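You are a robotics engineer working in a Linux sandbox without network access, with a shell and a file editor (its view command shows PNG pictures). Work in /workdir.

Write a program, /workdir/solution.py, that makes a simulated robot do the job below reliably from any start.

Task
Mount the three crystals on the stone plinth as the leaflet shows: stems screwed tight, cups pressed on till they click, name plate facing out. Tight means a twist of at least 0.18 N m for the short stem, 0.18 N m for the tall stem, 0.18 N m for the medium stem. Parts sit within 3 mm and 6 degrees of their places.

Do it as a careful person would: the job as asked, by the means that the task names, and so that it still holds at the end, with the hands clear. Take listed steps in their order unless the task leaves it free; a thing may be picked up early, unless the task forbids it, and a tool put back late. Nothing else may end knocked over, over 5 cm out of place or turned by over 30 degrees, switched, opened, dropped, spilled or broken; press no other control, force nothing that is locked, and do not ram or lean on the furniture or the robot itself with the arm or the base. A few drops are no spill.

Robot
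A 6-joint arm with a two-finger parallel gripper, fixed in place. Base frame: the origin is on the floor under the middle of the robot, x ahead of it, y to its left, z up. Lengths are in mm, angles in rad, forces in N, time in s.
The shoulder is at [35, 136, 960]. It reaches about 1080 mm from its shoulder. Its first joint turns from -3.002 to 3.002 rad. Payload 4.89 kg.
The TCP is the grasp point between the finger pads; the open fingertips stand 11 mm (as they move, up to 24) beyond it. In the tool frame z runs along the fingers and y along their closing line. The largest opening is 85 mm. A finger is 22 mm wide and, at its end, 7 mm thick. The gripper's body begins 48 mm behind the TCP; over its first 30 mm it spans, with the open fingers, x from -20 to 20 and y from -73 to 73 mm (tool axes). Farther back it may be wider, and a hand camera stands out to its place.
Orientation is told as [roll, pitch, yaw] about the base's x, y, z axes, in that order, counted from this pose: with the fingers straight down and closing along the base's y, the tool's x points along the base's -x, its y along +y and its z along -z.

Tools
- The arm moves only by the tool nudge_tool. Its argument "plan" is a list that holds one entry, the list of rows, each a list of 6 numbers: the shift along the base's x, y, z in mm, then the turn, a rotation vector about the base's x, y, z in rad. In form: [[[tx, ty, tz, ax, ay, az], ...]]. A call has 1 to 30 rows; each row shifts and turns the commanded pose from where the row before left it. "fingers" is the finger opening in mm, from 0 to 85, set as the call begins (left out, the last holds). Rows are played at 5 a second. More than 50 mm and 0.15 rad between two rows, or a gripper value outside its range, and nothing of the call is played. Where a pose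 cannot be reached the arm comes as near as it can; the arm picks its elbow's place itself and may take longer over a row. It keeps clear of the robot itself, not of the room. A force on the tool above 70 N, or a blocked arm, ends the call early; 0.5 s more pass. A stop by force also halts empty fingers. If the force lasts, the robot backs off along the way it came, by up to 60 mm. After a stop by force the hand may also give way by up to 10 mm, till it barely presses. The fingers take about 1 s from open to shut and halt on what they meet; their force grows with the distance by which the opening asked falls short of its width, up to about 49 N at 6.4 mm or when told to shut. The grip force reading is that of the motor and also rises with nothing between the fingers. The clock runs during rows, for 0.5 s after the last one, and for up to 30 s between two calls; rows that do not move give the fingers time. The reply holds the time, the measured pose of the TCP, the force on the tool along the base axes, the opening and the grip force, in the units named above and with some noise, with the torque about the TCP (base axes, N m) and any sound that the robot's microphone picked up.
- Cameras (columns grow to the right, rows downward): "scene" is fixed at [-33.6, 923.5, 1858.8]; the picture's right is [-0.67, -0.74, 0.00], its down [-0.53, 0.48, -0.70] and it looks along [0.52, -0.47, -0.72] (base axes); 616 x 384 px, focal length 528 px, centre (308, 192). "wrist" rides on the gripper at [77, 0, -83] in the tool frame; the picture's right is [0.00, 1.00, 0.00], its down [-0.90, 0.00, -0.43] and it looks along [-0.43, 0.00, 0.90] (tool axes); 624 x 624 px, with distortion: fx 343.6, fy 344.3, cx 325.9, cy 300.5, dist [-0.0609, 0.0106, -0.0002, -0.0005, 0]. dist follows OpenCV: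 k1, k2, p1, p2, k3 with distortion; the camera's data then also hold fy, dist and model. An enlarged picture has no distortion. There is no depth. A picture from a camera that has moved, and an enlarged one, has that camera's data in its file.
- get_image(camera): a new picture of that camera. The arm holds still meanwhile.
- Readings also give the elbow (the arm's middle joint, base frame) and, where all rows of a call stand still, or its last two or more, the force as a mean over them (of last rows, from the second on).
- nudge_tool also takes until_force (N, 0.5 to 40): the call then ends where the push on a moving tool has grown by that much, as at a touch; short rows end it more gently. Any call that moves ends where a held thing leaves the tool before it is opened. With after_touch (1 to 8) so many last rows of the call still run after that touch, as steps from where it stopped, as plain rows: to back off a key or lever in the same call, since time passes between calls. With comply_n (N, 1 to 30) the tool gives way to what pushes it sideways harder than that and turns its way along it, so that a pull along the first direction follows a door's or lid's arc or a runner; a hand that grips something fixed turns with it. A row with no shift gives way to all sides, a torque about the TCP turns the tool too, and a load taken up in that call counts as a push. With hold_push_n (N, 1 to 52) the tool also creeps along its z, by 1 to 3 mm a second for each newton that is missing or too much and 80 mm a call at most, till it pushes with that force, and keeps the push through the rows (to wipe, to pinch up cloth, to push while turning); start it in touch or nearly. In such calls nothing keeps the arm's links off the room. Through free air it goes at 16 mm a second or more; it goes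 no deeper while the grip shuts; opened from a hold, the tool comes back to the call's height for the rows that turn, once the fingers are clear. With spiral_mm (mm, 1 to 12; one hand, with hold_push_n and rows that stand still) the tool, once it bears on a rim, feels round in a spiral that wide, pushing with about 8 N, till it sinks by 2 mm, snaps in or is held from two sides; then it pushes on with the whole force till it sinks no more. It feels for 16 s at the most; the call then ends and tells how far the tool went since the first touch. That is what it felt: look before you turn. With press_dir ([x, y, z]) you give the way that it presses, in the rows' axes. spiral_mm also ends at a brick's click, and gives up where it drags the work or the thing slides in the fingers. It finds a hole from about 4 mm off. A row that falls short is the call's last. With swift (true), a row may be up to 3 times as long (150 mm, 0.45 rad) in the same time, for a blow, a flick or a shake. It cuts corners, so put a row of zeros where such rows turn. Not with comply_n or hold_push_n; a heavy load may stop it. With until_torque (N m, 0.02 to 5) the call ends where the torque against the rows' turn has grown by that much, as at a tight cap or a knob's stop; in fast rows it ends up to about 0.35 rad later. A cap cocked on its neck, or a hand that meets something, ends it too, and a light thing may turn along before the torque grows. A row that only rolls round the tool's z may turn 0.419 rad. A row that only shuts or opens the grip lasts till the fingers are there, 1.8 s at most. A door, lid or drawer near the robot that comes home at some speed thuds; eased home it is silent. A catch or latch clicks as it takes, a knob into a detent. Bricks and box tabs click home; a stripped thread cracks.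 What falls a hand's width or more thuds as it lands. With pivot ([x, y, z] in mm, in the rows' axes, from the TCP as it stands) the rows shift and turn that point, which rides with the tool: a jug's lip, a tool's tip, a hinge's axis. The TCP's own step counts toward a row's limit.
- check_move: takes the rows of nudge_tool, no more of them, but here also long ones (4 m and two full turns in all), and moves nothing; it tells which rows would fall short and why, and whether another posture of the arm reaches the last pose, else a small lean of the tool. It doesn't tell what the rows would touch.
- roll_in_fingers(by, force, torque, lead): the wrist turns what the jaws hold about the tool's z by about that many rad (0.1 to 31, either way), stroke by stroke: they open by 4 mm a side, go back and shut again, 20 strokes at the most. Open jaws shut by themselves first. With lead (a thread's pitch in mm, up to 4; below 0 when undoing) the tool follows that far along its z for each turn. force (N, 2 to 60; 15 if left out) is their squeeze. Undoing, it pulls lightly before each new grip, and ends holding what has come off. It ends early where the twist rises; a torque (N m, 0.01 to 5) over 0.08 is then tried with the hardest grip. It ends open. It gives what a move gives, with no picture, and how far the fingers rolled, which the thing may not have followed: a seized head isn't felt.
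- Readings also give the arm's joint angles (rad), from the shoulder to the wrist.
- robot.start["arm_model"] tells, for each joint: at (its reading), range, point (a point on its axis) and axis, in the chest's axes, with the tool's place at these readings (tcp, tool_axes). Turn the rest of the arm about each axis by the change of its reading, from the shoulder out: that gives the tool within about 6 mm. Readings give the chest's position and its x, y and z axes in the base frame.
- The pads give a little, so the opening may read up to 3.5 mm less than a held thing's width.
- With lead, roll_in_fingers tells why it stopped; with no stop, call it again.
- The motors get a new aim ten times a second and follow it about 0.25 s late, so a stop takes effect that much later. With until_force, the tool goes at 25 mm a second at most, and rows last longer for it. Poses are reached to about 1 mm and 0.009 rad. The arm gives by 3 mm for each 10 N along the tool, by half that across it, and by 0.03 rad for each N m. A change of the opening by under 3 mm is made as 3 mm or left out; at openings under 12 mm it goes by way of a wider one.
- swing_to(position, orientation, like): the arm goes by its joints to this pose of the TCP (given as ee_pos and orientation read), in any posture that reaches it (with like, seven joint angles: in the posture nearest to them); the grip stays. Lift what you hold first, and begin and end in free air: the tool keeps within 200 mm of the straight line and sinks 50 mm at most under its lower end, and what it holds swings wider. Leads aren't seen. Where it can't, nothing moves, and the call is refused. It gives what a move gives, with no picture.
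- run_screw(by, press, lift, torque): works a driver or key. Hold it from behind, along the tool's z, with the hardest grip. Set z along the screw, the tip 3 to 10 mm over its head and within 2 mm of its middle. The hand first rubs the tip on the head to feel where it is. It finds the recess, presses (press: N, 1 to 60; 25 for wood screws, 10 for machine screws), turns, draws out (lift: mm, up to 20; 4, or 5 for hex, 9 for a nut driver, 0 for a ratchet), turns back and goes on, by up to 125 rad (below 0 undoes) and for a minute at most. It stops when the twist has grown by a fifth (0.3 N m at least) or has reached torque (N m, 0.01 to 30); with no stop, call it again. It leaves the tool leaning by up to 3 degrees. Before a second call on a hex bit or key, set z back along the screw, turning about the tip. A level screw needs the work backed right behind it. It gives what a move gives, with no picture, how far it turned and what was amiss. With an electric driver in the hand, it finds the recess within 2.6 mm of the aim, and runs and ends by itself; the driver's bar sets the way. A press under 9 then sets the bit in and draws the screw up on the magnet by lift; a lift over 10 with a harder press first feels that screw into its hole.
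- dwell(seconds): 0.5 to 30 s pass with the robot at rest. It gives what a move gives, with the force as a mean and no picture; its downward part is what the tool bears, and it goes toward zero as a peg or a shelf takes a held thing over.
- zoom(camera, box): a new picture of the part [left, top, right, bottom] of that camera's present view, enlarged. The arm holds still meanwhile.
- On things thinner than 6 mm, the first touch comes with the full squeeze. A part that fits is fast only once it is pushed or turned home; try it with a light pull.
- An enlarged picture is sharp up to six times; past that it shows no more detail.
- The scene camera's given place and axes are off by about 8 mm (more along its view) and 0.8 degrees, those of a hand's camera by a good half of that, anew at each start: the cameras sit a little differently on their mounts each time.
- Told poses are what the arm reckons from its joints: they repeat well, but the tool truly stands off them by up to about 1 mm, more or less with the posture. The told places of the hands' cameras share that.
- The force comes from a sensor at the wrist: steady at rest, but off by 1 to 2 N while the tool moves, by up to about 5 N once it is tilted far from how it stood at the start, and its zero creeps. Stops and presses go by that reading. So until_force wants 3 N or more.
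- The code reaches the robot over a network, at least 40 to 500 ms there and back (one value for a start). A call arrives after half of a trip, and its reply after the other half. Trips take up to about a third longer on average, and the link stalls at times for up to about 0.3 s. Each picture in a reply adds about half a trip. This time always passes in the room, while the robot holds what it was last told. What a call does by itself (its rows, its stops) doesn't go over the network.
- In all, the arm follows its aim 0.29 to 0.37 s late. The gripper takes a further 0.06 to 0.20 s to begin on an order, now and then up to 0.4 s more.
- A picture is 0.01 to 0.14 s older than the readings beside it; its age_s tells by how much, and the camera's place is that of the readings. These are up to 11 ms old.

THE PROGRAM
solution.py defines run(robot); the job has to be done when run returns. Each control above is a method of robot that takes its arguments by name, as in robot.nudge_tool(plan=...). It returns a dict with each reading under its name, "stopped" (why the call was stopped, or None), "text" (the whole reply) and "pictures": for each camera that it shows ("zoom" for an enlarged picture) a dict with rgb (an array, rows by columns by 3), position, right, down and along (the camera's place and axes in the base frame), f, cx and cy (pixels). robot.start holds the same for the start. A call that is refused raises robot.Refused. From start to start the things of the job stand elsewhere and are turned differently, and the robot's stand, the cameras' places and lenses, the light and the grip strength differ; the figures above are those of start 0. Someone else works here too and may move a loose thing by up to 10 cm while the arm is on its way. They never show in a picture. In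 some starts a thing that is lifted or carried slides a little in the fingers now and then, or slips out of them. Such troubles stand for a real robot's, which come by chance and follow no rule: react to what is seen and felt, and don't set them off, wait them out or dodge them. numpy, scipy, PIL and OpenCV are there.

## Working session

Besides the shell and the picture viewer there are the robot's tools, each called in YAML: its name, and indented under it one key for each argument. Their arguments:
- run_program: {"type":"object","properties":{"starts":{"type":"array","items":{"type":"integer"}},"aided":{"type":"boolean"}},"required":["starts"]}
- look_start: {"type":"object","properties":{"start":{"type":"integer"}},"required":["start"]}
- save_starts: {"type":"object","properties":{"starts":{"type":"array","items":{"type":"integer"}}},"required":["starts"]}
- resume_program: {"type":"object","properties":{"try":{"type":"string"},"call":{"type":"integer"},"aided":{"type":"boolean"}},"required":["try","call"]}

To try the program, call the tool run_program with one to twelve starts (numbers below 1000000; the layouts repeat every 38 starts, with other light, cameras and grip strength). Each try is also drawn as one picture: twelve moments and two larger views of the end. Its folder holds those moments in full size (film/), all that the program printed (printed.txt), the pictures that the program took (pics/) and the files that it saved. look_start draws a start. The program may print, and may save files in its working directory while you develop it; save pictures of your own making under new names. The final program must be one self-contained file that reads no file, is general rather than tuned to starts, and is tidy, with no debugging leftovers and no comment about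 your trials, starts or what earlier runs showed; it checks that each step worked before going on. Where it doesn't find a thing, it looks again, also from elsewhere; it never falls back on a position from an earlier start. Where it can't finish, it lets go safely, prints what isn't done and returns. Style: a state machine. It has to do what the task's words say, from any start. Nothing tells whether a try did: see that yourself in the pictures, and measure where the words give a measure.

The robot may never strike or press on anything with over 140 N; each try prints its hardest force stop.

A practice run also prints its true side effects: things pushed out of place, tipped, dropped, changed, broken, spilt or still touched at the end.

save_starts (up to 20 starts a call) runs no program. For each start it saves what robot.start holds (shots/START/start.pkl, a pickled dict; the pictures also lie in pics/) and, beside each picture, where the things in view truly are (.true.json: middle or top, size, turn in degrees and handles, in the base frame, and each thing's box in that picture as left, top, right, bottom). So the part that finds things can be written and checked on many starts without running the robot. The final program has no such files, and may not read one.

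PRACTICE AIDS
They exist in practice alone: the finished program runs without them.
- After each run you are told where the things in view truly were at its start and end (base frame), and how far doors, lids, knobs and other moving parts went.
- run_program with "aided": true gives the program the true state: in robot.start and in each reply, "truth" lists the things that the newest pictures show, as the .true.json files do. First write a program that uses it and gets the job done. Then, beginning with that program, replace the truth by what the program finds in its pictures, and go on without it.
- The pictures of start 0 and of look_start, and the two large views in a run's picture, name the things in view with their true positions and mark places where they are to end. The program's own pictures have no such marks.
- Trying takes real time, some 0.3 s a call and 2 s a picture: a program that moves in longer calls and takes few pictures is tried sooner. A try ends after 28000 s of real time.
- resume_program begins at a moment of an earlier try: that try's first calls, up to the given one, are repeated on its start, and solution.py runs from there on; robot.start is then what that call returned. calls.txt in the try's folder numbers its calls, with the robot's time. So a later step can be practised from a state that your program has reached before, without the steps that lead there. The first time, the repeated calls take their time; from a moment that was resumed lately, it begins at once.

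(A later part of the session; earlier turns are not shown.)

```bash
cd /workdir && cat src/f_*.py
```

```text
# ---------------------------------------------------------------- finding things

SURE, POSSIBLE = 0.43, 0.28  # likenesses at which a thing counts as found, and as worth a closer look


def level_attitudes(height=0.0, period=2 * np.pi, step=0.07):
    return [level_pose(height * Z, yaw) for yaw in np.arange(0, period, step)]


def is_upright(pose):
    return bool(pose.axis[2] > 0.999)


def resting_attitudes(shape, heights, leaning):
    """The ways a round thing can lie with its lowest point at one of these heights, if asked also propped up."""
    if isinstance(shape, Ball):
        return [Pose(height * Z) for height in heights]
    corners = np.array([(side * (r + x), 0, z + end * half) for x, _, z, r, _, half, _ in shape.solids
                        for side in (-1, 1) for end in (-1, 1)])
    hull = cv2.convexHull(np.float32(corners[:, ::2]))[:, 0].astype(float)
    centre = shape.patch.mean(0) * Z
    tilts = list(np.linspace(0, np.pi, 13)) if leaning else []
    for a, b in zip(hull, np.roll(hull, -1, axis=0)):
        along, length = unit(b - a), np.linalg.norm(b - a)
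        if a[0] + b[0] > -0.1 and length > 11 and -4 < (centre[::2] - a) @ along < length + 4 and not leaning:
            tilts.append(np.arctan2(along[1], along[0]))
    attitudes = []
    for tilt in tilts:
        tipped = turn(tilt * Y)
        count = int(np.pi * max(shape.height, 2 * shape.radius) * abs(np.sin(tilt)) / 6.5)
        yaws = np.arange(count) * 2 * np.pi / count if count else np.arange(0, shape.symmetry or 0.1, 0.35)
        for yaw, height in itertools.product(yaws, heights):
            foot = -(tipped @ centre) * [1, 1, 0] + (height - np.min(corners @ tipped[2])) * Z
            attitudes.append(level_pose((0, 0, 0), yaw) @ Pose(foot, tipped))
    return attitudes


class Surveyor:
    """Looks for things with the hand camera and keeps the scene up to date."""

    def __init__(self, arm, scene):
        self.arm, self.scene = arm, scene
        self.wide = []

    def spots(self, views, shape, near, radius, step, height, least=0.5):
        """Places on the bench near a point above which the thing's colour is seen at that height."""
        bench = self.scene.bench
        x, y, _ = bench.frame.local(near)
        steps = np.arange(-radius, radius, step)
        points = grid(bench.frame, x + steps, y + steps)
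        keep = (bench.inset(points) > -10) & (np.linalg.norm((points - near)[..., :2], axis=2) < radius)
        return points[keep & (mosaic(views, points + height * Z, shape.colour)[0] > least)]

    def find_flat(self, name, views, near, radius, grain, attitudes, least=0.5):
        """The best (likeness, pose) pairs for a level thing."""
        shape = SHAPES[name]
        spots = self.spots(views, shape, near, radius, 2 * grain, attitudes[0].at(shape.patch.mean(0))[2], least)
        found = []
        for pose in sweep(shape, views, spots, attitudes, grain, 8, 3):
            chosen = best_views(views, pose.at(shape.patch), 5)
            pose = fit(shape, pose, chosen, LEVEL, grain * np.array([1.5, 1.0, 0.6, 0.3, 0.15]))
            found.append((likeness(shape, pose, chosen, grain / 3, min(2.5, len(views) / 3)), pose))
        return sorted(found, key=lambda entry: -entry[0]) or [(0.0, Pose())]

    def overview(self, swing):
        """From high up, finds the bench and roughly the plinth and the leaflet."""
        arm, scene = self.arm, self.scene
        fixed = arm.robot.start["pictures"]["scene"]
        watched = fixed["position"] + fixed["along"] * (BENCH_HEIGHT - fixed["position"][2]) / fixed["along"][2]
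        ahead = yaw_of(watched) + swing
        self.wide = []
        for lean in (0.5, 0.0, -0.5):
            R = turn(ahead * Z) @ turn(lean * X) @ turn(-0.25 * Y) @ FINGERS_DOWN
            arm.travel(Pose(520 * heading(ahead) + (BENCH_HEIGHT + 640) * Z - R @ CAMERA.p, R), 85)
            self.wide.append(arm.picture([0, 0, *arm.lens["rgb"].shape[1::-1]]))
        self.read_overview(750 * heading(ahead))

    def read_overview(self, near):
        scene = self.scene
        scene.bench = Bench.seen_in(self.wide, self.arm.optics, near)
        score, pose = self.find_flat("plinth", self.wide[1:2], near, 500, 4.0, level_attitudes(), 0.3)[0]
        if score < 0.3:
            raise Trouble("the plinth is not in view")
        scene.poses["plinth"] = pose
        facing = [level_pose((0, 0, 0), yaw_of(-scene.bench.frame.R[:, 1]) + a) for a in np.arange(-0.6, 0.6, 0.04)]
        for name, radius in (("leaflet", 550), ("other leaflet", 1200)):
            for score, pose in self.find_flat(name, self.wide, near, radius, 6.0, facing, 0.1):
                if score > 0.25 and (name == "leaflet" or np.linalg.norm(pose.p - near) > 550):
                    scene.poses[name] = pose
                    break

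    def measure_plinth(self):
        """Looks at the plinth from all round, which also tells how the camera sits on the hand."""
        arm, scene = self.arm, self.scene
        top = scene.poses["plinth"].at(PLINTH_TOP * Z)
        views = []
        for pitch, lean, spin in ((-0.1, -0.4, 0), (0.1, 0.1, -1.4), (-0.3, 0, -2.6), (-0.55, 0, 0),
                                  (-0.1, 0.4, 0.4), (0.0, -0.1, 1.6), (-0.3, 0.1, 2.6)):
            options = (arm.viewpoint(top, (pitch - more, lean, spin), distance)
                       for more in (0, 0.15, 0.3, 0.45) for distance in (300, 350, 400, 450, 500))
            pose = next((pose for pose in options if pose), None)
            if pose:
                arm.travel(pose)
                views.append(arm.close_up(top, 155))
        self.read_plinth(views)

    def read_plinth(self, views):
        scene = self.scene
        plinth = calibrate(self.arm.optics, scene.poses["plinth"], views + self.wide)
        if len(views) < 4 or likeness(SHAPES["plinth"], plinth, views) < 0.5:
            raise Trouble("the plinth could not be measured")
        scene.poses["plinth"] = plinth
        for view, name in itertools.product(self.wide, scene.poses.keys() - {"plinth"}):
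            view.hide(scene.poses[name].at(LEAFLET.edges[:, :3]), 9)
        scene.bench = Bench.seen_in(self.wide, self.arm.optics, scene.bench.frame.p)
        scene.bench.frame.p[2] = plinth.p[2]

    def fly_over(self, twist):
        """Overlapping pictures of the bench on both sides of the plinth."""
        arm, bench = self.arm, self.scene.bench
        middle = bench.frame.local(self.scene.poses["plinth"].p)[1]
        ys = np.linspace(max(middle - 350, bench.low[1] + 200), min(middle + 370, bench.high[1] - 200), 5)
        views = []
        for x, y in [(bench.low[0] + 140, y) for y in ys] + [(bench.low[0] + 340, y) for y in ys[::-1]]:
            point = bench.frame.at((x, y, 0))
            spin = wrapped(yaw_of(bench.frame.R[:, 0]) - yaw_of(point)) + 0.15 + twist / 2
            options = (arm.viewpoint(point, (pitch, lean, spin), distance) for lean in (0, -0.2, 0.2)
                       for pitch in (0.05, -0.1, -0.25, -0.4, -0.55) for distance in (440, 490, 540))
            pose = next((pose for pose in options if pose), None)
            if pose:
                arm.travel(pose, 85)
                views += [arm.picture([0, 0, 350, 350]), arm.picture([274, 0, 624, 350])]
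        return views

    def search(self, near, twist):
        """Looks over the bench, and closely round a point if one is given; finds all that is not where it was."""
        scene = self.scene
        views = []
        if near is not None:
            with contextlib.suppress(Trouble):
                views += self.look_round(np.append(near[:2], scene.bench.level + 20), 170, 360, twist)
        self.read_bench(views + self.fly_over(twist))

    def read_bench(self, views):
        scene = self.scene
        self.follow_plinth(views)
        for name in scene.poses.keys() & {*FIXTURES, *SEATS} - set(scene.mounted):
            if self.judge(name, scene.poses[name], views) < SURE:
                del scene.poses[name]
        scene.clutter = scene.clutter[:0]
        self.read_fixtures(views)
        scores = self.read_parts([name for name in SEATS if name not in scene.poses], views, scene.poses["plinth"].p, 620)
        print("PARTS", {k[:4]: round(v, 2) for k, v in scores.items()})  # DEV
        self.read_clutter(views + self.wide)

    @contextlib.contextmanager
    def screened(self, name, views):
        """For a while, leaves out of the views what other known things hide of this one."""
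        screens = self.scene.screens(name, self.arm.held)
        for view in views:
            view.screens = screens
        yield
        for view in views:
            view.screens = None

    def judge(self, name, pose, views):
        """The likeness of a thing at, or within a hair of, a pose."""
        shape = SHAPES[name]
        chosen = best_views(views, pose.at(shape.patch), 6)
        with self.screened(name, chosen):
            score = likeness(shape, fit(shape, pose, chosen, UPRIGHT, (1.2, 0.8, 0.5)), chosen)
        print("JUDGE", name, round(score, 2))  # DEV
        return score

    def follow_plinth(self, views):
        """Finds the plinth again if it has been moved."""
        old = self.scene.poses["plinth"]
        still = self.judge("plinth", old, views)
        if still < 0.6:
            score, pose = max(((self.judge("plinth", pose, views), pose) for _, pose in self.find_flat(
                "plinth", views, old.p, 200, 3.0, [Pose(R=turn(a * Z) @ old.R) for a in np.arange(-1.2, 1.2, 0.05)], -1)),
                key=lambda entry: entry[0])
            if score > max(still + 0.05, POSSIBLE):
                self.scene.move_plinth(pose)

    def read_fixtures(self, views):
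        """Finds the two boards, the name plate in its holder and the step plate on its rest."""
        poses = self.scene.poses
        for name, attitudes in (("crystal board", level_attitudes()), ("peg board", level_attitudes(0, np.pi)),
                                ("step plate", level_attitudes(REST_TOP, np.pi)), ("plate rest", level_attitudes(0, np.pi))):
            found = [] if name in poses else self.find_flat(name, views, poses["plinth"].p, 520, 3.0, attitudes)
            print("FLAT", name, [round(score, 2) for score, _ in found])  # DEV
            found = [(score, pose) for score, pose in found if score > 0.3 and self.scene.overlap(name, pose) < 0.1]
            if name == "crystal board":
                found = [(likeness(SHAPES[name], pose, views) * (0.2 + likeness(SHAPES["name plate"], pose @ HOLDER, views, 1.0)),
                          pose) for _, board in found for pose in (board, board @ HALF_TURN)]
            if found:
                poses[name] = max(found, key=lambda entry: entry[0])[1]
                if name == "step plate":
                    poses.setdefault("plate rest", poses[name].shifted(-REST_TOP * Z))
        if "name plate" not in poses and "crystal board" in poses:
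            if self.judge("name plate", poses["crystal board"] @ HOLDER, views) > POSSIBLE:
                poses["name plate"] = poses["crystal board"] @ HOLDER

    def stray_plates(self, name, views, near, radius):
        """(likeness, pose) pairs for a plate that is off its usual place, perhaps a little aslant."""
        shape, found = SHAPES[name], []
        for level in (0, BOARD_TOP, REST_TOP, PLINTH_TOP + 3, STUD_TOP):
            for rest in (Pose(), Pose((0, 15, 1.5), turn(np.pi / 2 * X)))[:1 + isinstance(shape, Slab)]:
                attitudes = [attitude @ rest for attitude in level_attitudes(level, np.pi)]
                for score, pose in self.find_flat(name, views, near, radius, 3.0, attitudes):
                    chosen = best_views(views, pose.at(shape.patch), 6)
                    if score > 0.1:
                        pose = fit(shape, pose, chosen, FREE, (5, 4, 3, 2, 1.5, 1, 0.6, 0.4))
                        found.append((likeness(shape, pose, chosen, least=2.5), pose))
        return sorted((entry for entry in found if self.scene.could_rest(name, entry[1])), key=lambda entry: -entry[0])

    def candidates(self, name, views, near, radius, leaning):
        """(likeness, pose) pairs for a loose part, the best first."""
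        shape, scene = SHAPES[name], self.scene
        if isinstance(shape, Flat):
            return [] if leaning else self.stray_plates(name, views, near, radius)
        spots = self.spots(views, shape, near, radius, 3.0, min(20.0, shape.height / 2), 0.4)
        raised = scene.ground(spots, 25)
        rough = []
        for level in np.unique(raised):
            attitudes = resting_attitudes(shape, np.unique([0, min(level, BOARD_TOP), level]), leaning)
            for upright, group in itertools.groupby(sorted(attitudes, key=is_upright), is_upright):
                rough += sweep(shape, views, spots[raised == level], list(group), 1.5,
                               4 if upright or level > BOARD_TOP else 9, allowed=lambda at: scene.overlap(name, at) < 0.3)
        found = []
        for pose in rough:
            chosen = best_views(views, pose.at(shape.patch[::6]), 6)
            for spreads in ((2.5, 1.8, 1.2, 0.8), (1.2, 0.8, 0.6, 0.5, 0.4)):
                pose = fit(shape, pose, chosen, FREE, spreads)
                score = likeness(shape, pose, chosen, least=2.5)
                if score < 0.18 or not scene.could_rest(name, pose):
                    break
            else:
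                found.append((score, pose))
        found.sort(key=lambda entry: -entry[0])
        return [(score, pose) for k, (score, pose) in enumerate(found)
                if all(np.linalg.norm(pose.p - other.p) > 5 for _, other in found[:k])]

    def read_parts(self, names, views, near, radius):
        """Finds loose parts so that no two share a place. Doubtful ones are sought again in every attitude."""
        poses, scores = self.scene.poses, dict.fromkeys(names, 0.0)
        for leaning in (False, True):
            doubtful = [name for name in names if scores[name] < SURE]
            kept = {name: [(scores[name], poses.pop(name))] for name in doubtful if name in poses}
            choices = [{}]
            for name in doubtful:
                found = kept.get(name, []) * leaning + self.candidates(name, views, near, radius, leaning)[:6]
                choices += [{**chosen, name: (score, pose)} for chosen in choices for score, pose in found
                            if all(shared(name, pose, other, there) < 0.12 for other, (_, there) in chosen.items())]
                choices = sorted(choices, key=lambda chosen: -sum(score ** 3 for score, _ in chosen.values()))[:200]
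            for name, (scores[name], pose) in choices[0].items():
                if scores[name] > POSSIBLE:
                    poses[name] = pose
        return scores

    def read_clutter(self, views):
        """Marks what else stands on the bench: columns behind which no view shows the bare top."""
        scene, bench = self.scene, self.scene.bench
        points = grid(bench.frame, *(np.arange(a + 45, b - 45, 8.0) for a, b in zip(bench.low, bench.high)))
        filled, heights = np.ones(points.shape[:2], bool), np.zeros(points.shape[:2])
        for height in range(4, 125, 12):
            bare, seen = mosaic(views, points + height * Z, "bench")
            filled &= (bare < 0.2) & (seen >= 2)
            heights[filled] = height + 14
        heights = ndimage.maximum_filter(heights * ndimage.binary_opening(heights > 0, np.ones((2, 2))), 2)[1::2, 1::2]
        cells = bench.frame.local(points[1::2, 1::2][heights > 0]) - 4
        scene.clutter = np.reshape([box(12, 12, 0, h, x, y) for (x, y, _), h in zip(cells, heights[heights > 0])], (-1, 7))
        for name, pose in scene.poses.items():
            scene.place(name, pose)

    def look_round(self, point, radius, distance, twist=0.0):
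        """Pictures of what is within radius of a point, from up to three sides."""
        arm = self.arm
        spin = float(np.clip(arm.wrist()[2], -1.0, 1.0))
        options = []
        for pitch, lean in itertools.product((0.2, -0.05, -0.3, -0.55, -0.8), (-0.5, -0.25, 0, 0.25, 0.5)):
            poses = (arm.viewpoint(point, (pitch + twist / 8, lean, spin + twist), distance + more) for more in (0, 60, 120))
            pose = next((pose for pose in poses if pose), None)
            if pose:
                eye = pose.at(CAMERA.p)
                ray = unit(eye - point)
                options.append((pose, ray, min(ray[2], 0.85) - np.linalg.norm(eye - point) / 1000
                                + self.scene.sight(point, eye) / 30))
        if len(options) < 3:
            raise Trouble("there is no place to look from")

        def worth(triple):
            return sum(merit for _, _, merit in triple) + 2.5 * min(
                min(0.75, np.linalg.norm(a[1] - b[1])) for a, b in itertools.combinations(triple, 2))

        views = []
        for pose, _, _ in sorted(max(itertools.combinations(options, 3), key=worth),
                                 key=lambda option: np.linalg.norm(option[0].p - arm.aim.p)):
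            arm.travel(pose, 85)
            views.append(arm.look_past(point, radius))
        return views

    @staticmethod
    def refine(shape, pose, views):
        """The best fit near a pose, with its likeness. What stands nearly plumb is taken to stand plumb."""
        flat = isinstance(shape, Flat)
        starts = [pose] + [pose.shifted(by * pose.axis) for by in ((5,) if flat or is_upright(pose) else (-10, -5, 5, 10))]
        if not flat and shape.symmetry:
            starts += [pose @ level_pose((0, 0, 0), k * shape.symmetry / 4) for k in (1, 2, 3)]
        fits = [fit(shape, start, views, FREE, (3, 2.5, 1.8, 1.2, 0.8, 0.5, 0.3)) for start in starts]
        best = max(fits, key=lambda other: likeness(shape, other, views, 0.4))
        starts = [pose] + [best.shifted(by) for by in 1.7 * np.vstack([np.eye(3), -np.eye(3)])]
        fits = [fit(shape, start, views, FREE, (0.8, 0.5, 0.3, 0.3)) for start in starts]
        best = max(fits + [best], key=lambda other: likeness(shape, other, views, 0.4))
        if angle_between(best.axis, Z) < min(0.08, 3 / shape.size) or isinstance(shape, Ball):
            best = best.turned(turn_onto(best.axis, Z), best.at(shape.middle))
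            best = fit(shape, best, views, UPRIGHT, (0.6, 0.4, 0.3))
        return likeness(shape, best, views), best

    def inspect(self, name, twist):
        """Measures a thing from close by, where it is believed to be."""
        shape, pose = SHAPES[name], self.scene.poses.get(name)
        if pose is None:
            raise Lost(f"the {name} is nowhere to be seen")
        views = self.look_round(pose.at(shape.middle), shape.size + 25, max(230, 2.3 * shape.size), twist)
        with self.screened(name, views):
            score, seen = self.refine(shape, pose, views)
        print("INSPECT", name, round(score, 2), (seen.p - pose.p).round(1), dev_err(name, seen))  # DEV
        if score < SURE:
            raise Lost(f"the {name} is not where it was", pose.p)
        return seen

    def plinth_in_place(self):
        """Whether one picture from where the hand is shows the plinth where it is believed to be."""
        shape, pose = SHAPES["plinth"], self.scene.poses["plinth"]
        views = [self.arm.look_past(pose.at(shape.middle), 160)]
        with self.screened("plinth", views):
            seen = fit(shape, pose, views, LEVEL)
            score = likeness(shape, seen, views, least=0.01)
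        print("PLINTH", round(score, 2), round(apart(shape, pose, seen), 1), dev_err("plinth", pose))  # DEV
        return score > 0.35 and apart(shape, pose, seen) < 2.5

    def remeasure_plinth(self, twist):
        try:
            self.scene.move_plinth(self.inspect("plinth", twist))
        except Lost:
            self.follow_plinth(self.look_round(self.scene.poses["plinth"].p, 260, 450, twist))
            self.scene.move_plinth(self.inspect("plinth", twist))
```

```bash
cd /workdir && cat src/g_*.py src/i_*.py
```

```text
# ---------------------------------------------------------------- choosing grips

APPROACH = 45.0  # the last stretch to a grip and the first one away from it run along the fingers
RELEASE = 10.0  # how much wider than a thing the fingers open to let go of it
HOVER = 22.0  # how far above its place a held thing pauses

# Where the pads may bear on a round thing: heights from and to, width, first spin and spin step about its axis.
WAISTS = {
    "short stem": [(27, 38, 25, 0, 15), (0, 14, 29, 0, 15)],
    "tall stem": [(82, 93, 25, 0, 15), (0, 14, 29, 0, 15), (22, 76, 14, 0, 15)],
    "medium stem": [(52, 63, 25, 0, 15), (0, 14, 29, 0, 15), (22, 46, 14, 0, 15)],
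    "claw cup": [(10, 22, 43, 0, 60), (31, 35, 55, 30, 60)],
    "deep cup": [(10, 32, 32, 0, 15)],
    "wide cup": [(10, 21, 44, 0, 15)],
    "rose quartz ball": [(19, 29, 48, 0, 15)],
    "amethyst point": [(0, 58, 22.5, 0, 60), (0, 58, 25, 30, 60)],
    "selenite tower": [(1, 30, 38, 0, 15), (33, 47, 30.5, 0, 15)],
}

Grip = collections.namedtuple("Grip", "hand width slant merit")  # hand: the tool's pose in the thing's frame
Purpose = collections.namedtuple("Purpose", "goals most_slant slant_cost final")  # goals: grip -> (merit, pose) pairs
Move = collections.namedtuple("Move", "merit name grip opening goal final")


def waist_grips(name, low, high, width):
    """Grips across a waist with the fingers in the thing's x-z plane."""
    tip, pads = fingertip(width), hand_balls(width + 4.8)
    generator = np.arange(low + 0.5, high)[:, None] * Z
    balance = SHAPES[name].patch[:, 2].mean()
    heights = np.linspace(low + 7, high - 7, round((high - low) / 11)) if high - low > 20 else [(low + high) / 2]
    for height, slant, depth, aside in itertools.product(heights, np.radians(np.arange(-135, 136, 7.5)),
                                                         (3, 6, 9, 13), (-4, 0, 4)):
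        R = turn(slant * Y) @ FINGERS_DOWN
        hand = Pose(height * Z - R @ [aside, 0, tip - depth], R)
        x, _, z = hand.local(generator).T
        contact = np.sum((np.abs(x) < 10.5) & (z < tip - 1) & (z > tip - 37))
        if contact >= min(6, high - low) and np.min(distances_to(name, Pose(), hand.at(pads[:, :3])) - pads[:, 3]) > -0.2:
            yield Grip(hand, width, abs(slant), 0.5 * min(contact, 14) + 2.2 * np.sqrt(depth) - 0.3 * abs(aside)
                       - 0.06 * abs(height - balance))


@functools.cache
def grips_on(name):
    if name in WAISTS:
        return [grip._replace(hand=level_pose((0, 0, 0), spin) @ grip.hand, merit=grip.merit - first / 15)
                for low, high, width, first, step in WAISTS[name] for grip in waist_grips(name, low, high, width)
                for spin in np.radians(np.arange(first, 360, step))]
    width, tip_heights = (44, (-2,)) if name == "step plate" else (3, (12, 15, 19))
    grips = []
    for spin, slant, x, height in itertools.product((0, np.pi), np.radians(np.arange(-30, 31, 7.5)),
                                                    range(-36, 37, 12), tip_heights):
        R = turn(spin * Z) @ turn(slant * Y) @ FINGERS_DOWN
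        grips.append(Grip(Pose([x, 0, height] - fingertip(width) * R[:, 2], R), width, abs(slant),
                          12 - abs(x) * width / 200 - 0.05 * abs(x) - 0.4 * (height - tip_heights[0])))
    return grips


class Planner:
    """Chooses how to take a thing and where to put it: at its seat, or first somewhere handier."""

    def __init__(self, arm, scene):
        self.arm, self.scene = arm, scene
        self.tried = collections.defaultdict(list)  # tool poses already used, so that a grip that failed is varied

    def opening_for(self, tool, width, others, everything):
        """(room, opening) with which the fingers best get round a thing, or None."""
        arm = self.arm
        if arm.room(others, tool, width + 3.6, spare=0.8, enough=1) < 0:
            return None
        if arm.kinematics.easy_joints(tool.shifted(25 * Z), 0.5) is None:
            return None
        options = [(min(arm.room(others, tool, width + 2 * play, spare=0.8, enough=4), play - 1.2), width + 2 * play)
                   for play in (8, 5, 3, 1.8)]
        for room, opening in sorted(options, reverse=True):
            if room > 0 and all(arm.room(everything, tool.shifted(-back * tool.axis), opening, spare=0.6, enough=1) > 0
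                                for back in (4, 10, 18, 30, APPROACH)):
                return room, opening
        return None

    def delivery(self, name, grip, spin, purpose, obstacles):
        """The best (merit, goal) for a thing in this grip, taken with the wrist at spin; or None."""
        arm = self.arm
        options = []
        for merit, goal in purpose.goals(grip):
            q = arm.kinematics.easy_joints(goal @ grip.hand, 0.8)
            if q is not None:
                options.append((merit - 0.25 * q[5] ** 2 - 0.4 * abs(q[5] + spin), goal))
        best = None
        for merit, goal in sorted(options, key=lambda option: -option[0]):
            if best and merit < best[0]:
                break
            tool = (goal @ grip.hand).shifted(3.5 * Z)
            poses = [tool, tool.shifted(-APPROACH * tool.axis), tool.shifted(2 * HOVER * Z)]
            if purpose.final and name in STEMS:
                poses += [tool.turned(turn(a * Z), goal.p) for a in (-0.6, -0.3, 0.3, 0.6)]
            room = 8.0
            for pose in poses:
                room = arm.room(obstacles, pose, grip.width + RELEASE, spare=0.6, enough=room) if room > 0 else room
            if room > 0 and (best is None or merit + 1.5 * (room - 8) > best[0]):
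                best = merit + 1.5 * (room - 8), goal
        return best

    def ranked_grips(self, name, pose, purpose):
        """(highest merit to hope for, merit, grip) for the grips that come from above, the best first."""
        options = []
        for grip in grips_on(name):
            up = pose.R[2] @ grip.hand.R
            if grip.slant > purpose.most_slant or up[2] > -0.45:
                continue
            balls = hand_balls(grip.width + 3.6)
            lowest = np.min(balls[:, :3] @ up - balls[:, 3]) + pose.at(grip.hand.p)[2] - self.scene.bench.level
            if lowest > 0:
                merit = grip.merit - purpose.slant_cost(grip.slant) - 5 * np.arccos(min(1.0, -up[2])) ** 2
                options.append((merit + 5 * np.sqrt(min(lowest, 4)), merit, grip))
        return sorted(options, key=lambda option: -option[0])

    def best(self, name, purpose, ignore=()):
        """The best move for a purpose, or None."""
        pose = self.scene.poses[name]
        everything, others = self.scene.obstacles(ignore), self.scene.obstacles((name, *ignore))
        best, delivered, hopeless = None, 0, collections.Counter()
        for hope, merit, grip in self.ranked_grips(name, pose, purpose):
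            if best and (hope < best.merit + 1 or delivered > 30):
                break
            tool = pose @ grip.hand
            kind = grip.width, *np.round(grip.hand.R[2], 2), round(grip.hand.p[2] / 8)
            fingers = hopeless[kind] < 3 and self.opening_for(tool, grip.width, others, everything)
            if not fingers:
                continue
            spin = self.arm.wrist(tool)[2]
            merit += 5 * np.sqrt(fingers[0]) - 0.25 * spin ** 2 - 4 * sum(
                np.linalg.norm(tool.at(60 * np.eye(3)) - old.at(60 * np.eye(3))) < 25 for old in self.tried[name])
            if best and merit < best.merit:
                continue
            found = self.delivery(name, grip, spin, purpose, others)
            delivered += bool(found)
            hopeless[kind] += not found and name in WAISTS
            if found and (best is None or merit + found[0] > best.merit):
                best = Move(merit + found[0], name, grip, fingers[1], found[1], purpose.final)
        return best

    def free_spots(self, name, shun):
        """(merit, point) for a few bare places on the bench, well away from its edge and easy to reach."""
        scene, bench = self.scene, self.scene.bench
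        points = grid(bench.frame, *(np.arange(a, b, 18.0) for a, b in zip(bench.low, bench.high))).reshape(-1, 3)
        stretch = np.linalg.norm((points - self.arm.kinematics.base)[:, :2], axis=1)
        way = sum(np.linalg.norm(points - pose.p, axis=1) for pose in (scene.poses[name], scene.seats(name)[0]))
        merits = -0.012 * way - 0.06 * np.maximum(stretch - 790, 0) + 0.06 * np.minimum(bench.inset(points), 170)
        free = scene.free_round(points, name) - SHAPES[name].radius
        merits += 0.25 * np.minimum(free, 40) + 0.05 * np.minimum(scene.free_round(points, name, (60, 100)), 120)
        fit_for_use = (bench.inset(points) > 60) & (stretch < 880) & (free > 12)
        if shun is not None:
            fit_for_use &= np.linalg.norm(points - shun, axis=1) > 170
        chosen = []
        for k in np.argsort(-merits):
            if len(chosen) < 8 and fit_for_use[k] and all(np.linalg.norm(points[k] - points[j]) > 55 for j in chosen):
                chosen.append(k)
        return [(merits[k] - merits[chosen[0]], points[k]) for k in chosen]

    def to_mount(self, name):
        seats = [(0, seat) for seat in self.scene.seats(name)]
        return Purpose(lambda grip: seats, 0.45 if name in STEMS + CUPS else 0.6, lambda slant: 25 * slant, True)

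    def to_stand(self, name, shun=None):
        places = [(merit, level_pose(point, k * np.pi / 6)) for merit, point in self.free_spots(name, shun)
                  for k in range(12)]
        return Purpose(lambda grip: places, 1.1, lambda slant: 5 * slant ** 2, False)

    def to_lay(self, name, shun=None):
        """Lying on its side, at places from which it can be stood up next."""
        shape, scene = SHAPES[name], self.scene
        lying = min(resting_attitudes(shape, [0], False), key=lambda attitude: abs(attitude.axis[2]))
        options = [(merit - 4 * abs(swing), level_pose(point, yaw_of(-point) - yaw_of(lying.axis) + swing) @ lying)
                   for merit, point in self.free_spots(name, shun) for swing in (0, -0.5, 0.5, -1.0, 1.0)]
        grips = self.ranked_grips(name, lying.shifted(scene.bench.level * Z), self.to_stand(name))[:60:3]
        others, spine = scene.obstacles((name,)), np.outer(np.linspace(0, shape.height, 4), Z)
        places = list(itertools.islice((
            (merit, place) for merit, place in sorted(options, key=lambda option: -option[0])
            if scene.free_round(place.at(spine), name).min() > shape.radius + 14
            and all(any(self.opening_for((place @ grip.hand).shifted(by * place.axis * [1, 1, 0]), grip.width, others, others)
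                        for _, _, grip in grips) for by in (-6, 6))), 12))
        rolls = [level_pose((0, 0, 0), k * np.pi / 12) for k in range(24)]

        def goals(grip):
            roll = min(rolls, key=lambda other: (lying @ other @ grip.hand).axis[2])
            return [(merit, place @ roll) for merit, place in places]

        return Purpose(goals, np.pi, lambda slant: 5 * (slant - np.pi / 2) ** 2, False)

    def purposes(self, name, mount, shun):
        """What may be done with a thing, the most useful first."""
        if mount:
            yield self.to_mount(name)
        if name in WAISTS:
            yield self.to_stand(name, shun)
            yield self.to_lay(name, shun)

    def plan(self, name, due=True, ignore=(), shun=None):
        """The next move for a thing that is due to be mounted, or else only to be put handier; or None."""
        mount = due and (is_upright(self.scene.poses[name]) or name not in WAISTS)
        return next(filter(None, (self.best(name, purpose, ignore) for purpose in self.purposes(name, mount, shun))), None)

    def in_place(self, name):
        """A move that only takes hold of a stem or cup where it stands, to fasten it; or None."""
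        here = [(0, self.scene.poses[name])]
        return self.best(name, self.to_mount(name)._replace(goals=lambda grip: here))

    def amend(self, move, mount):
        """The move for the held thing as it now sits in the fingers, or None."""
        arm = self.arm
        grip = move.grip._replace(hand=arm.in_hand.inverse(), width=round(arm.gap))
        for purpose in self.purposes(move.name, mount, None):
            found = self.delivery(move.name, grip, arm.wrist()[2], purpose, self.scene.obstacles((move.name,)))
            if found:
                return move._replace(grip=grip, goal=found[1], final=purpose.final)
        return None

    def shut_in_later(self, name):
        """Whether a thing could not be taken any more once the parts before it are mounted."""
        before = itertools.takewhile(lambda other: other != name, SEATS)
        with self.scene.supposing({other: self.scene.seats(other)[0] for other in before}):
            return self.plan(name) is None

    def blocker(self, name):
        """A loose part that is in the way of taking a thing and can itself be moved, or None."""
        scene = self.scene
        point = scene.poses[name].at(SHAPES[name].middle)
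        near = sorted(WAISTS.keys() & scene.poses.keys() - {name, *scene.mounted},
                      key=lambda other: distances_to(other, scene.poses[other], point[None])[0])[:4]
        for count in range(1, len(near) + 1):
            if self.plan(name, ignore=near[:count]):
                return next((other for other in near[count - 1::-1] if self.plan(other, False, shun=point)), None)
        return None


# ---------------------------------------------------------------- the job

class Job:
    """The state machine. Each state is a method that does one step, checks it and returns the next state."""

    PATIENCE = 12  # setbacks and extra moves allowed for one part

    def __init__(self, robot):
        self.scene = Scene()
        self.arm = Arm(robot, self.scene)
        self.surveyor = Surveyor(self.arm, self.scene)
        self.planner = Planner(self.arm, self.scene)
        self.fitter = Fitter(self.arm, self.scene)
        self.rest_pose = self.arm.tool
        self.surveyed = False
        self.errands = []  # (part, place to keep it away from) for parts to be moved before their turn
        self.fastened = set()  # stems that came tight and cups that clicked
        self.name = self.move = self.trouble = None
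        self.setbacks = self.misses = 0

    def work(self):
        state = self.survey
        state = dev_first(self, state)  # DEV
        while state:
            try:
                dev_state(self, state)  # DEV
                state = state()
            except Trouble as trouble:
                print(f"Setback: {trouble}.")
                self.trouble = trouble
                self.setbacks += 1
                state = self.recover if self.setbacks <= self.PATIENCE else self.give_up

    @property
    def due(self):
        """The next part in the leaflet's order."""
        return next((name for name in SEATS if name not in self.scene.mounted), None)

    @property
    def twist(self):
        """Makes each new look after a setback come from elsewhere."""
        return (0.0, 0.6, -0.6)[self.setbacks % 3]

    def survey(self):
        self.surveyor.overview(self.twist / 2)
        self.surveyor.measure_plinth()
        self.surveyed = True
        return self.search

    def search(self):
        self.surveyor.search(getattr(self.trouble, "near", None), self.twist)
        self.errands = [(name, None) for name in WAISTS if name in self.scene.poses and name != self.due
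                        and name not in self.scene.mounted and self.planner.shut_in_later(name)]
        return self.locate

    def locate(self):
        if not self.due:
            return self.review
        self.name = self.errands[0][0] if self.errands else self.due
        if self.errands and self.name not in self.scene.poses:
            self.errands.pop(0)
            return self.locate
        self.scene.place(self.name, self.surveyor.inspect(self.name, self.twist))
        return self.plan_errand if self.errands else self.decide

    def plan_errand(self):
        self.move = self.planner.plan(self.name, False, shun=self.errands[0][1])
        if not self.move:
            self.errands.pop(0)
        return self.grasp if self.move else self.locate

    def seated(self, name):
        aside, up, angle = self.scene.misfit(name, self.scene.poses[name])
        print("MISFIT", name, round(aside, 1), round(up, 1), round(angle, 3))  # DEV
        return np.hypot(aside, up) < 2.8 and angle < 0.1

    def started(self, name):
        """Whether a stem or cup is on its stud or pin, from which it must not be pulled."""
        aside, up, angle = self.scene.misfit(name, self.scene.poses[name])
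        return name in STEMS + CUPS and aside < 3.5 and up < 7.5 and angle < 0.15

    def decide(self):
        """Ticks the due part off if it is seen to be mounted; otherwise plans its next move."""
        scene, name = self.scene, self.name
        if not self.seated(name) and scene.misfit(name, scene.poses[name])[0] < 15:
            scene.move_plinth(self.surveyor.inspect("plinth", self.twist))
        if self.seated(name) and (name in self.fastened or name not in STEMS + CUPS):
            print(f"Mounted: {name}.")
            scene.mounted.append(name)
            self.setbacks = 0
            return self.locate
        self.fastened.discard(name)
        self.move = self.planner.in_place(name) if self.started(name) else self.planner.plan(name)
        return self.grasp if self.move else self.make_room

    def make_room(self):
        blocker = self.planner.blocker(self.name)
        if not blocker:
            raise Lost(f"there is no way to take the {self.name}", self.scene.poses[self.name].p)
        self.errands.append((blocker, self.scene.poses[self.name].p))
        raise Trouble(f"the {blocker} is in the way of the {self.name}")

    def grasp(self):
        move, self.misses = self.move, 0
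        print("MOVE", move.name, move.final, "w", move.grip.width, "slant", round(np.degrees(move.grip.slant)), "open", move.opening, "merit", round(move.merit, 1), move.goal.p.round(0), round(move.goal.axis[2], 2))  # DEV
        self.planner.tried[move.name].append(self.scene.poses[move.name] @ move.grip.hand)
        self.fitter.take(move)
        if move.final and self.started(move.name):
            return self.fasten
        self.fitter.lift()
        return self.carry

    def carry(self):
        """Takes the held part to above its goal, and changes the goal if the part has slid in the fingers."""
        arm, name = self.arm, self.name
        for _ in range(3):
            slid = apart(SHAPES[name], arm.in_hand, self.move.grip.hand.inverse())
            if slid > 3:
                self.move = self.planner.amend(self.move, self.move.final and (slid < 6 or name not in STEMS + CUPS))
                if not self.move:
                    return self.put_back
            height = (ENTRY[name] if self.move.final else 0) + HOVER
            arm.travel((self.move.goal @ arm.in_hand.inverse()).shifted(height * Z))
            if self.fitter.check_hold() < 3:
                return self.check_plinth if self.move.final else self.set_down
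        raise Trouble(f"the {name} keeps sliding")

    def set_down(self):
        goal = self.move.goal
        self.fitter.hover(goal, 10.0)
        left = self.fitter.lower(goal.shifted(-4 * Z)) - 4
        if left > 4 and self.fitter.check_hold() < 3:
            self.scene.mark(goal.p + left * Z)
            raise Trouble(f"something is under the {self.name}")
        self.fitter.let_go(self.arm.gap + RELEASE + 3)
        if self.errands:
            self.errands.pop(0)
        else:
            self.setbacks += 1
        return self.locate if self.setbacks <= self.PATIENCE else self.give_up

    def put_back(self):
        """Returns the held part to where it was taken from."""
        arm, place = self.arm, self.scene.poses[self.arm.held]
        arm.travel((place @ arm.in_hand.inverse()).shifted(HOVER * Z))
        self.fitter.lower(place)
        self.fitter.let_go(arm.gap + 6)
        raise Trouble(f"the {self.name} had to be put back")

    def check_plinth(self):
        """Sees that the plinth is where it was; after a miss, or if it is not, measures it again."""
        old = self.scene.poses["plinth"]
        if self.misses == 0 and self.surveyor.plinth_in_place():
            return self.insert
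        self.surveyor.remeasure_plinth(self.twist)
        self.move = self.move._replace(goal=self.scene.poses["plinth"] @ old.inverse() @ self.move.goal)
        if apart(SHAPES["plinth"], old, self.scene.poses["plinth"]) > 3:
            self.move = self.planner.amend(self.move, True)
            return self.carry if self.move else self.put_back
        self.arm.travel((self.move.goal @ self.arm.in_hand.inverse()).shifted((ENTRY[self.name] + HOVER) * Z))
        self.fitter.check_hold()
        return self.insert

    def insert(self):
        self.fitter.insert(self.move.goal)
        return self.fasten if self.name in STEMS + CUPS else self.release

    def fasten(self):
        if not (self.fitter.screw() if self.name in STEMS else self.fitter.press()):
            raise Trouble(f"the {self.name} is not fast yet")
        self.fastened.add(self.name)
        return self.locate

    def release(self):
        self.fitter.let_go(self.arm.gap + RELEASE)
        self.scene.place(self.name, self.move.goal)
        self.setbacks += 1
        return self.locate if self.setbacks <= self.PATIENCE + 1 else self.give_up

    def review(self):
        """Looks once more at the crystals, which only rest in their cups."""
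        for name in CRYSTALS:
            self.scene.mounted.remove(name)
            self.scene.place(name, self.surveyor.inspect(name, self.twist))
            if not self.seated(name):
                raise Trouble(f"the {name} has shifted")
            self.scene.mounted.append(name)
        return self.withdraw

    def recover(self):
        arm = self.arm
        arm.back_off()
        if not self.surveyed:
            return self.survey
        if not arm.held:
            return self.search if isinstance(self.trouble, Lost) else self.locate
        self.misses += 1
        if self.misses > 2 and self.name not in WAISTS or self.misses > 4 or not self.move:
            return self.put_back
        self.move = self.planner.amend(self.move, self.move.final and (self.misses < 2 or self.name not in WAISTS))
        return self.carry if self.move else self.put_back

    def give_up(self):
        """Puts down what is held: where it came from or, failing that, on whatever is below it."""
        with contextlib.suppress(Trouble):
            self.arm.back_off()
            if self.arm.held:
                self.put_back()
        with contextlib.suppress(Trouble):
            if self.arm.held:
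                self.fitter.lower(self.scene.bench.frame)
                self.fitter.let_go(self.arm.gap + RELEASE)
        return self.withdraw

    def withdraw(self):
        with contextlib.suppress(Trouble):
            self.arm.travel(self.rest_pose)
        undone = [name for name in SEATS if name not in self.scene.mounted]
        print(f"Not done: {', '.join(undone)}." if undone else "The crystal stand is complete.")


def run(robot):
    robot = Spy(robot)  # DEV
    Job(robot).work()
```

```bash
cd /workdir && cat build.py dev/logger.py dev/ed.py sm.sh seg.sh dev/off.py; ls dev
```

```text
"""build.py dev | final | resume RUN CALL [hook.py]"""
import glob,sys,pickle,os
os.chdir('/workdir')
src=''.join(open(f).read() for f in sorted(glob.glob('src/[a-z]_*.py')))
if sys.argv[1]=='final': src=''.join(l for l in src.splitlines(True) if not l.rstrip().endswith('# DEV'))
else:
    src+=open('dev/logger.py').read()+open('dev/state.py').read()
    if sys.argv[1]=='resume':
        L=[l for l in open(sys.argv[2]+'/states.txt') if l.startswith("{'n': %s,"%sys.argv[3])]
        s=pickle.load(open('shots/0/start.pkl','rb'))
        src+='STATE='+L[0]+'START0='+repr({k:s[k] for k in ('arm_model','chest position','ee_pos','orientation','finger_gap','contact_force','moment')})+'\n'; print(L[0][:50])
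        for f in sys.argv[4:]: src+=open(f).read()
open('solution.py','w').write(src); compile(src,'solution.py','exec')


# ======== development logging (not part of the final program)
import time as _time, pickle as _pickle, builtins as _b, os as _os
_log = open('log.txt', 'w'); _rec = []; TRUTH = {}; _n = [0]; _t0 = _time.time()
def print(*a, **k): _b.print(*a, file=_log, flush=True)
def _f(v, d=1): return '[' + ','.join('%.*f' % (d, x) for x in v) + ']'
_KNOWN = ('time_s', 'ee_pos', 'orientation', 'contact_force', 'moment', 'finger_gap', 'finger_force', 'joint angles', 'elbow', 'chest position', 'chest axes', 'mean force', "joints allow a turn about the tool's z of")
class Spy:
    def __init__(s, robot):
        s._r = robot; s.start = dict(globals().get('START0', {}), **robot.start); s.Refused = robot.Refused
        if 'START0' in globals(): s.start['pictures'] = {'wrist': {}}
        for t in robot.start.get('truth') or []: TRUTH[t['name']] = t
    def __getattr__(s, name):
        def f(**kw):
            import sys
            r = getattr(s._r, name)(**kw); _n[0] += 1
            for t in r.get('truth') or []: TRUTH[t['name']] = t
            fr = sys._getframe(1); who = []
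            while fr and len(who) < 3:
                if fr.f_code.co_name not in ('call', 'play', 'picture', 'close_up', 'look_past', 'straight', 'run', 'work', '<module>', '<genexpr>', '_run_code', '_run_module_as_main'): who.append(fr.f_code.co_name)
                fr = fr.f_back
            who = '<'.join(who)
            if 'ee_pos' in r:
                s.gap = r['finger_gap']
                extra = [l.split('; the commanded')[0].replace('the force on the tool changed by as much as was asked', 'touch') for l in r['text'].split('\n') if l.split(':')[0] not in _KNOWN]
                opts = ' '.join('%s=%s' % (k, round(v, 2) if isinstance(v, float) else v) for k, v in kw.items() if k not in ('plan', 'press_dir'))
                print('#%d t%.0f %s %s %s|' % (_n[0] + _N0[0], r['time_s'], who, len(kw['plan'][0]) if 'plan' in kw else name, opts), _f(r['ee_pos']), _f(r['orientation'], 3), 'F' + _f(r.get('mean force') or r['contact_force']), 'M' + _f(r['moment'], 2), 'g%.1f/%.0f' % (r['finger_gap'], r['finger_force']), '; '.join(extra))
            elif name == 'zoom':
                p = dict(r['pictures']['zoom']); del p['rgb']
                _rec.append(dict(n=_n[0] + _N0[0], who=who, gap=s.__dict__.get('gap', 85), truth=dict(TRUTH), **p))
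                print('#%d pic%d %s' % (_n[0] + _N0[0], len(_rec) - 1, who))
                _pickle.dump(_rec, open('pics.pkl', 'wb'))
            return r
        return f
def sub(f,a,b):
    import glob
    f=glob.glob('/workdir/src/'+f+'_*.py')[0] if len(f)==1 else f
    s=open(f).read(); assert s.count(a)==1,(f,s.count(a),a[:70]); open(f,'w').write(s.replace(a,b))
def between(f,a,z,b):
    """replace from a up to (not including) z; z=None: to the end"""
    import glob
    f=glob.glob('/workdir/src/'+f+'_*.py')[0] if len(f)==1 else f
    s=open(f).read(); assert s.count(a)==1,(f,s.count(a),a[:70]); i=s.index(a); j=s.index(z,i+1) if z else len(s); open(f,'w').write(s[:i]+b+s[j:])
# sm.sh RUNPREFIX : one-line summaries
for d in /workdir/runs/$1*; do echo "--- $(basename $d): $(grep -c '^Mounted' $d/log.txt) mounted; $(grep '^== ' $d/log.txt | tail -1); $(tail -1 $d/log.txt | cut -c1-100)"; grep -n '^Setback' $d/log.txt | cut -c1-150 | head -${2:-8}; tail -3 $d/printed.txt | cut -c1-200; done
# seg.sh RUN from_regex nlines [occurrence]
f=$(ls -d /workdir/runs/$1)/log.txt; n=$(grep -n "$2" $f | sed -n "${4:-1}p" | cut -d: -f1); sed -n "$((n-${5:-0})),$((n+$3))p" $f | sed 's/<[a-z_<]*//; s/until_/u/; s/fingers=\([0-9.]*\)/f\1/; s/stopped in row/stop/; s/ t[0-9]* / /' | cut -c1-${W:-190}
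"""offline harness: exec src, load a run's pictures"""
import glob,pickle,sys,time,os
sys.path.insert(0,'/workdir')
SRC=''.join(open(f).read() for f in sorted(glob.glob('/workdir/src/[a-z]_*.py')))
open('/tmp/allsrc_%d.py'%os.getpid(),'w').write(SRC)
exec(compile(SRC,'/tmp/allsrc_%d.py'%os.getpid(),'exec'))
TRUTH={}; _f=lambda v,d=1:'['+','.join('%.*f'%(d,x) for x in v)+']'
exec(open('/workdir/dev/state.py').read())
from PIL import Image
from mont import mont
np.set_printoptions(precision=2,suppress=True,linewidth=160)
cv2.setNumThreads(1)
class FakeRobot:
    class Refused(Exception): pass
    def __init__(s,start): s.start=pickle.load(open(f'/workdir/shots/{start%38}/start.pkl','rb'))
class Data:
    def __init__(s,d):
        s.d=d; s.rec=pickle.load(open(d+'/pics.pkl','rb')); s.files=sorted(glob.glob(d+'/pics/*zoom.png'),key=lambda f:int(os.path.basename(f).split('_')[0]))
        s.start=int(d.split('start')[-1]); s.scene=Scene(); s.arm=Arm(FakeRobot(s.start),s.scene); s.sv=Surveyor(s.arm,s.scene)
    def view(s,k):
        v=View.of(dict(s.rec[k],rgb=np.array(Image.open(s.files[k]).convert('RGB'))),s.arm.optics,min(85,s.rec[k]['gap'])); v.file=s.files[k]; v.k=k; return v
    def idx(s,who):
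        out=[]
        for k,r in enumerate(s.rec):
            if who in r['who']: out.append(k)
            elif out: break
        return out
    def views(s,who): return [s.view(k) for k in s.idx(who)]
    def basic(s):
        f=s.arm.robot.start['pictures']['scene']; w=f['position']+f['along']*(740-f['position'][2])/f['along'][2]
        s.sv.wide=s.views('overview'); s.sv.read_overview(750*heading(yaw_of(w))); s.near=s.views('measure_plinth'); s.sv.read_plinth(s.near)
        s.truth=s.rec[s.idx('fly_over')[-1]]['truth']
        return s
def true_flat(t): return level_pose([*t['centre'][:2],t['foot_top_z'][0]],np.radians(t['yaw']))
def draw(v,items,crop=None,size=400):
    im=np.array(Image.open(v.file).convert('RGB')); k=1; o=np.zeros(2)
    if crop is not None:
        c=v.project(crop[0]); r=crop[1]/v.grain(crop[0]); k=size/(2*r); o=c-r
        im=cv2.warpAffine(im,np.array([[k,0,-k*o[0]],[0,k,-k*o[1]]]),(size,size),flags=cv2.INTER_CUBIC)
    for name,pose in items:
        sh=SHAPES[name]; e=sh.outline(pose.local(v.camera.p))
        for (u,w),wt in zip((v.project(pose.at(e[:,:3]))-o)*k,e[:,6]):
            if abs(u)<3000 and abs(w)<3000: cv2.circle(im,(int(u*8),int(w*8)),7,(0,255,0) if wt>0.5 else (0,200,255),-1,cv2.LINE_AA,3)
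    return im
def ortho(v,frame,hx,hy,z,res=0.25):
    im=np.array(Image.open(v.file).convert('RGB'))
    pts=grid(frame,np.arange(-hx,hx,res),np.arange(-hy,hy,res))+z*Z
    im=np.ascontiguousarray(sample(im,v.project(pts)).transpose(1,0,2)[::-1])
    for x in np.arange(-(hx//10)*10,hx,10):
        for y in np.arange(-(hy//10)*10,hy,10): cv2.circle(im,(int((x+hx)/res),int((hy-y)/res)-1),2 if x%50==0 and y%50==0 else 1,(0,255,255) if x%50==0 and y%50==0 else (0,0,255),-1)
    return im
def load_scene(st):
    d=pickle.load(open(f'/workdir/scenes/{st}.pkl','rb')); sc=Scene(); sc.poses={n:Pose(*v) for n,v in d['poses'].items()}; sc.clutter=d['clutter']; b=d['bench']; sc.bench=Bench(Pose(b[0],b[1]),b[2],b[3])
    for n,p in sc.poses.items():
        if n in WAISTS and (p.axis[2]>0.98 or 'ball' in n): p=sc.poses[n]=p.turned(turn_onto(p.axis,Z),p.at(SHAPES[n].middle)); p.p[2]=sc.bench.level+sc.ground(p.p)
    return sc,Arm(FakeRobot(int(st)),sc)
base.py
c1.py
c2.py
e1.py
e2.py
e3.py
e3lib.py
e4.py
e5.py
e6.py
ed.py
logger.py
m3.py
meas.py
meas2.py
o1.py
o2.py
o3.py
o4.py
o5.py
o6.py
off.py
p1.py
p2.py
spread.py
state.py
```

```bash
cd /workdir && grep -n "== state" runs/018_start20/log.txt | head -70
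```

```text
(no output)
```

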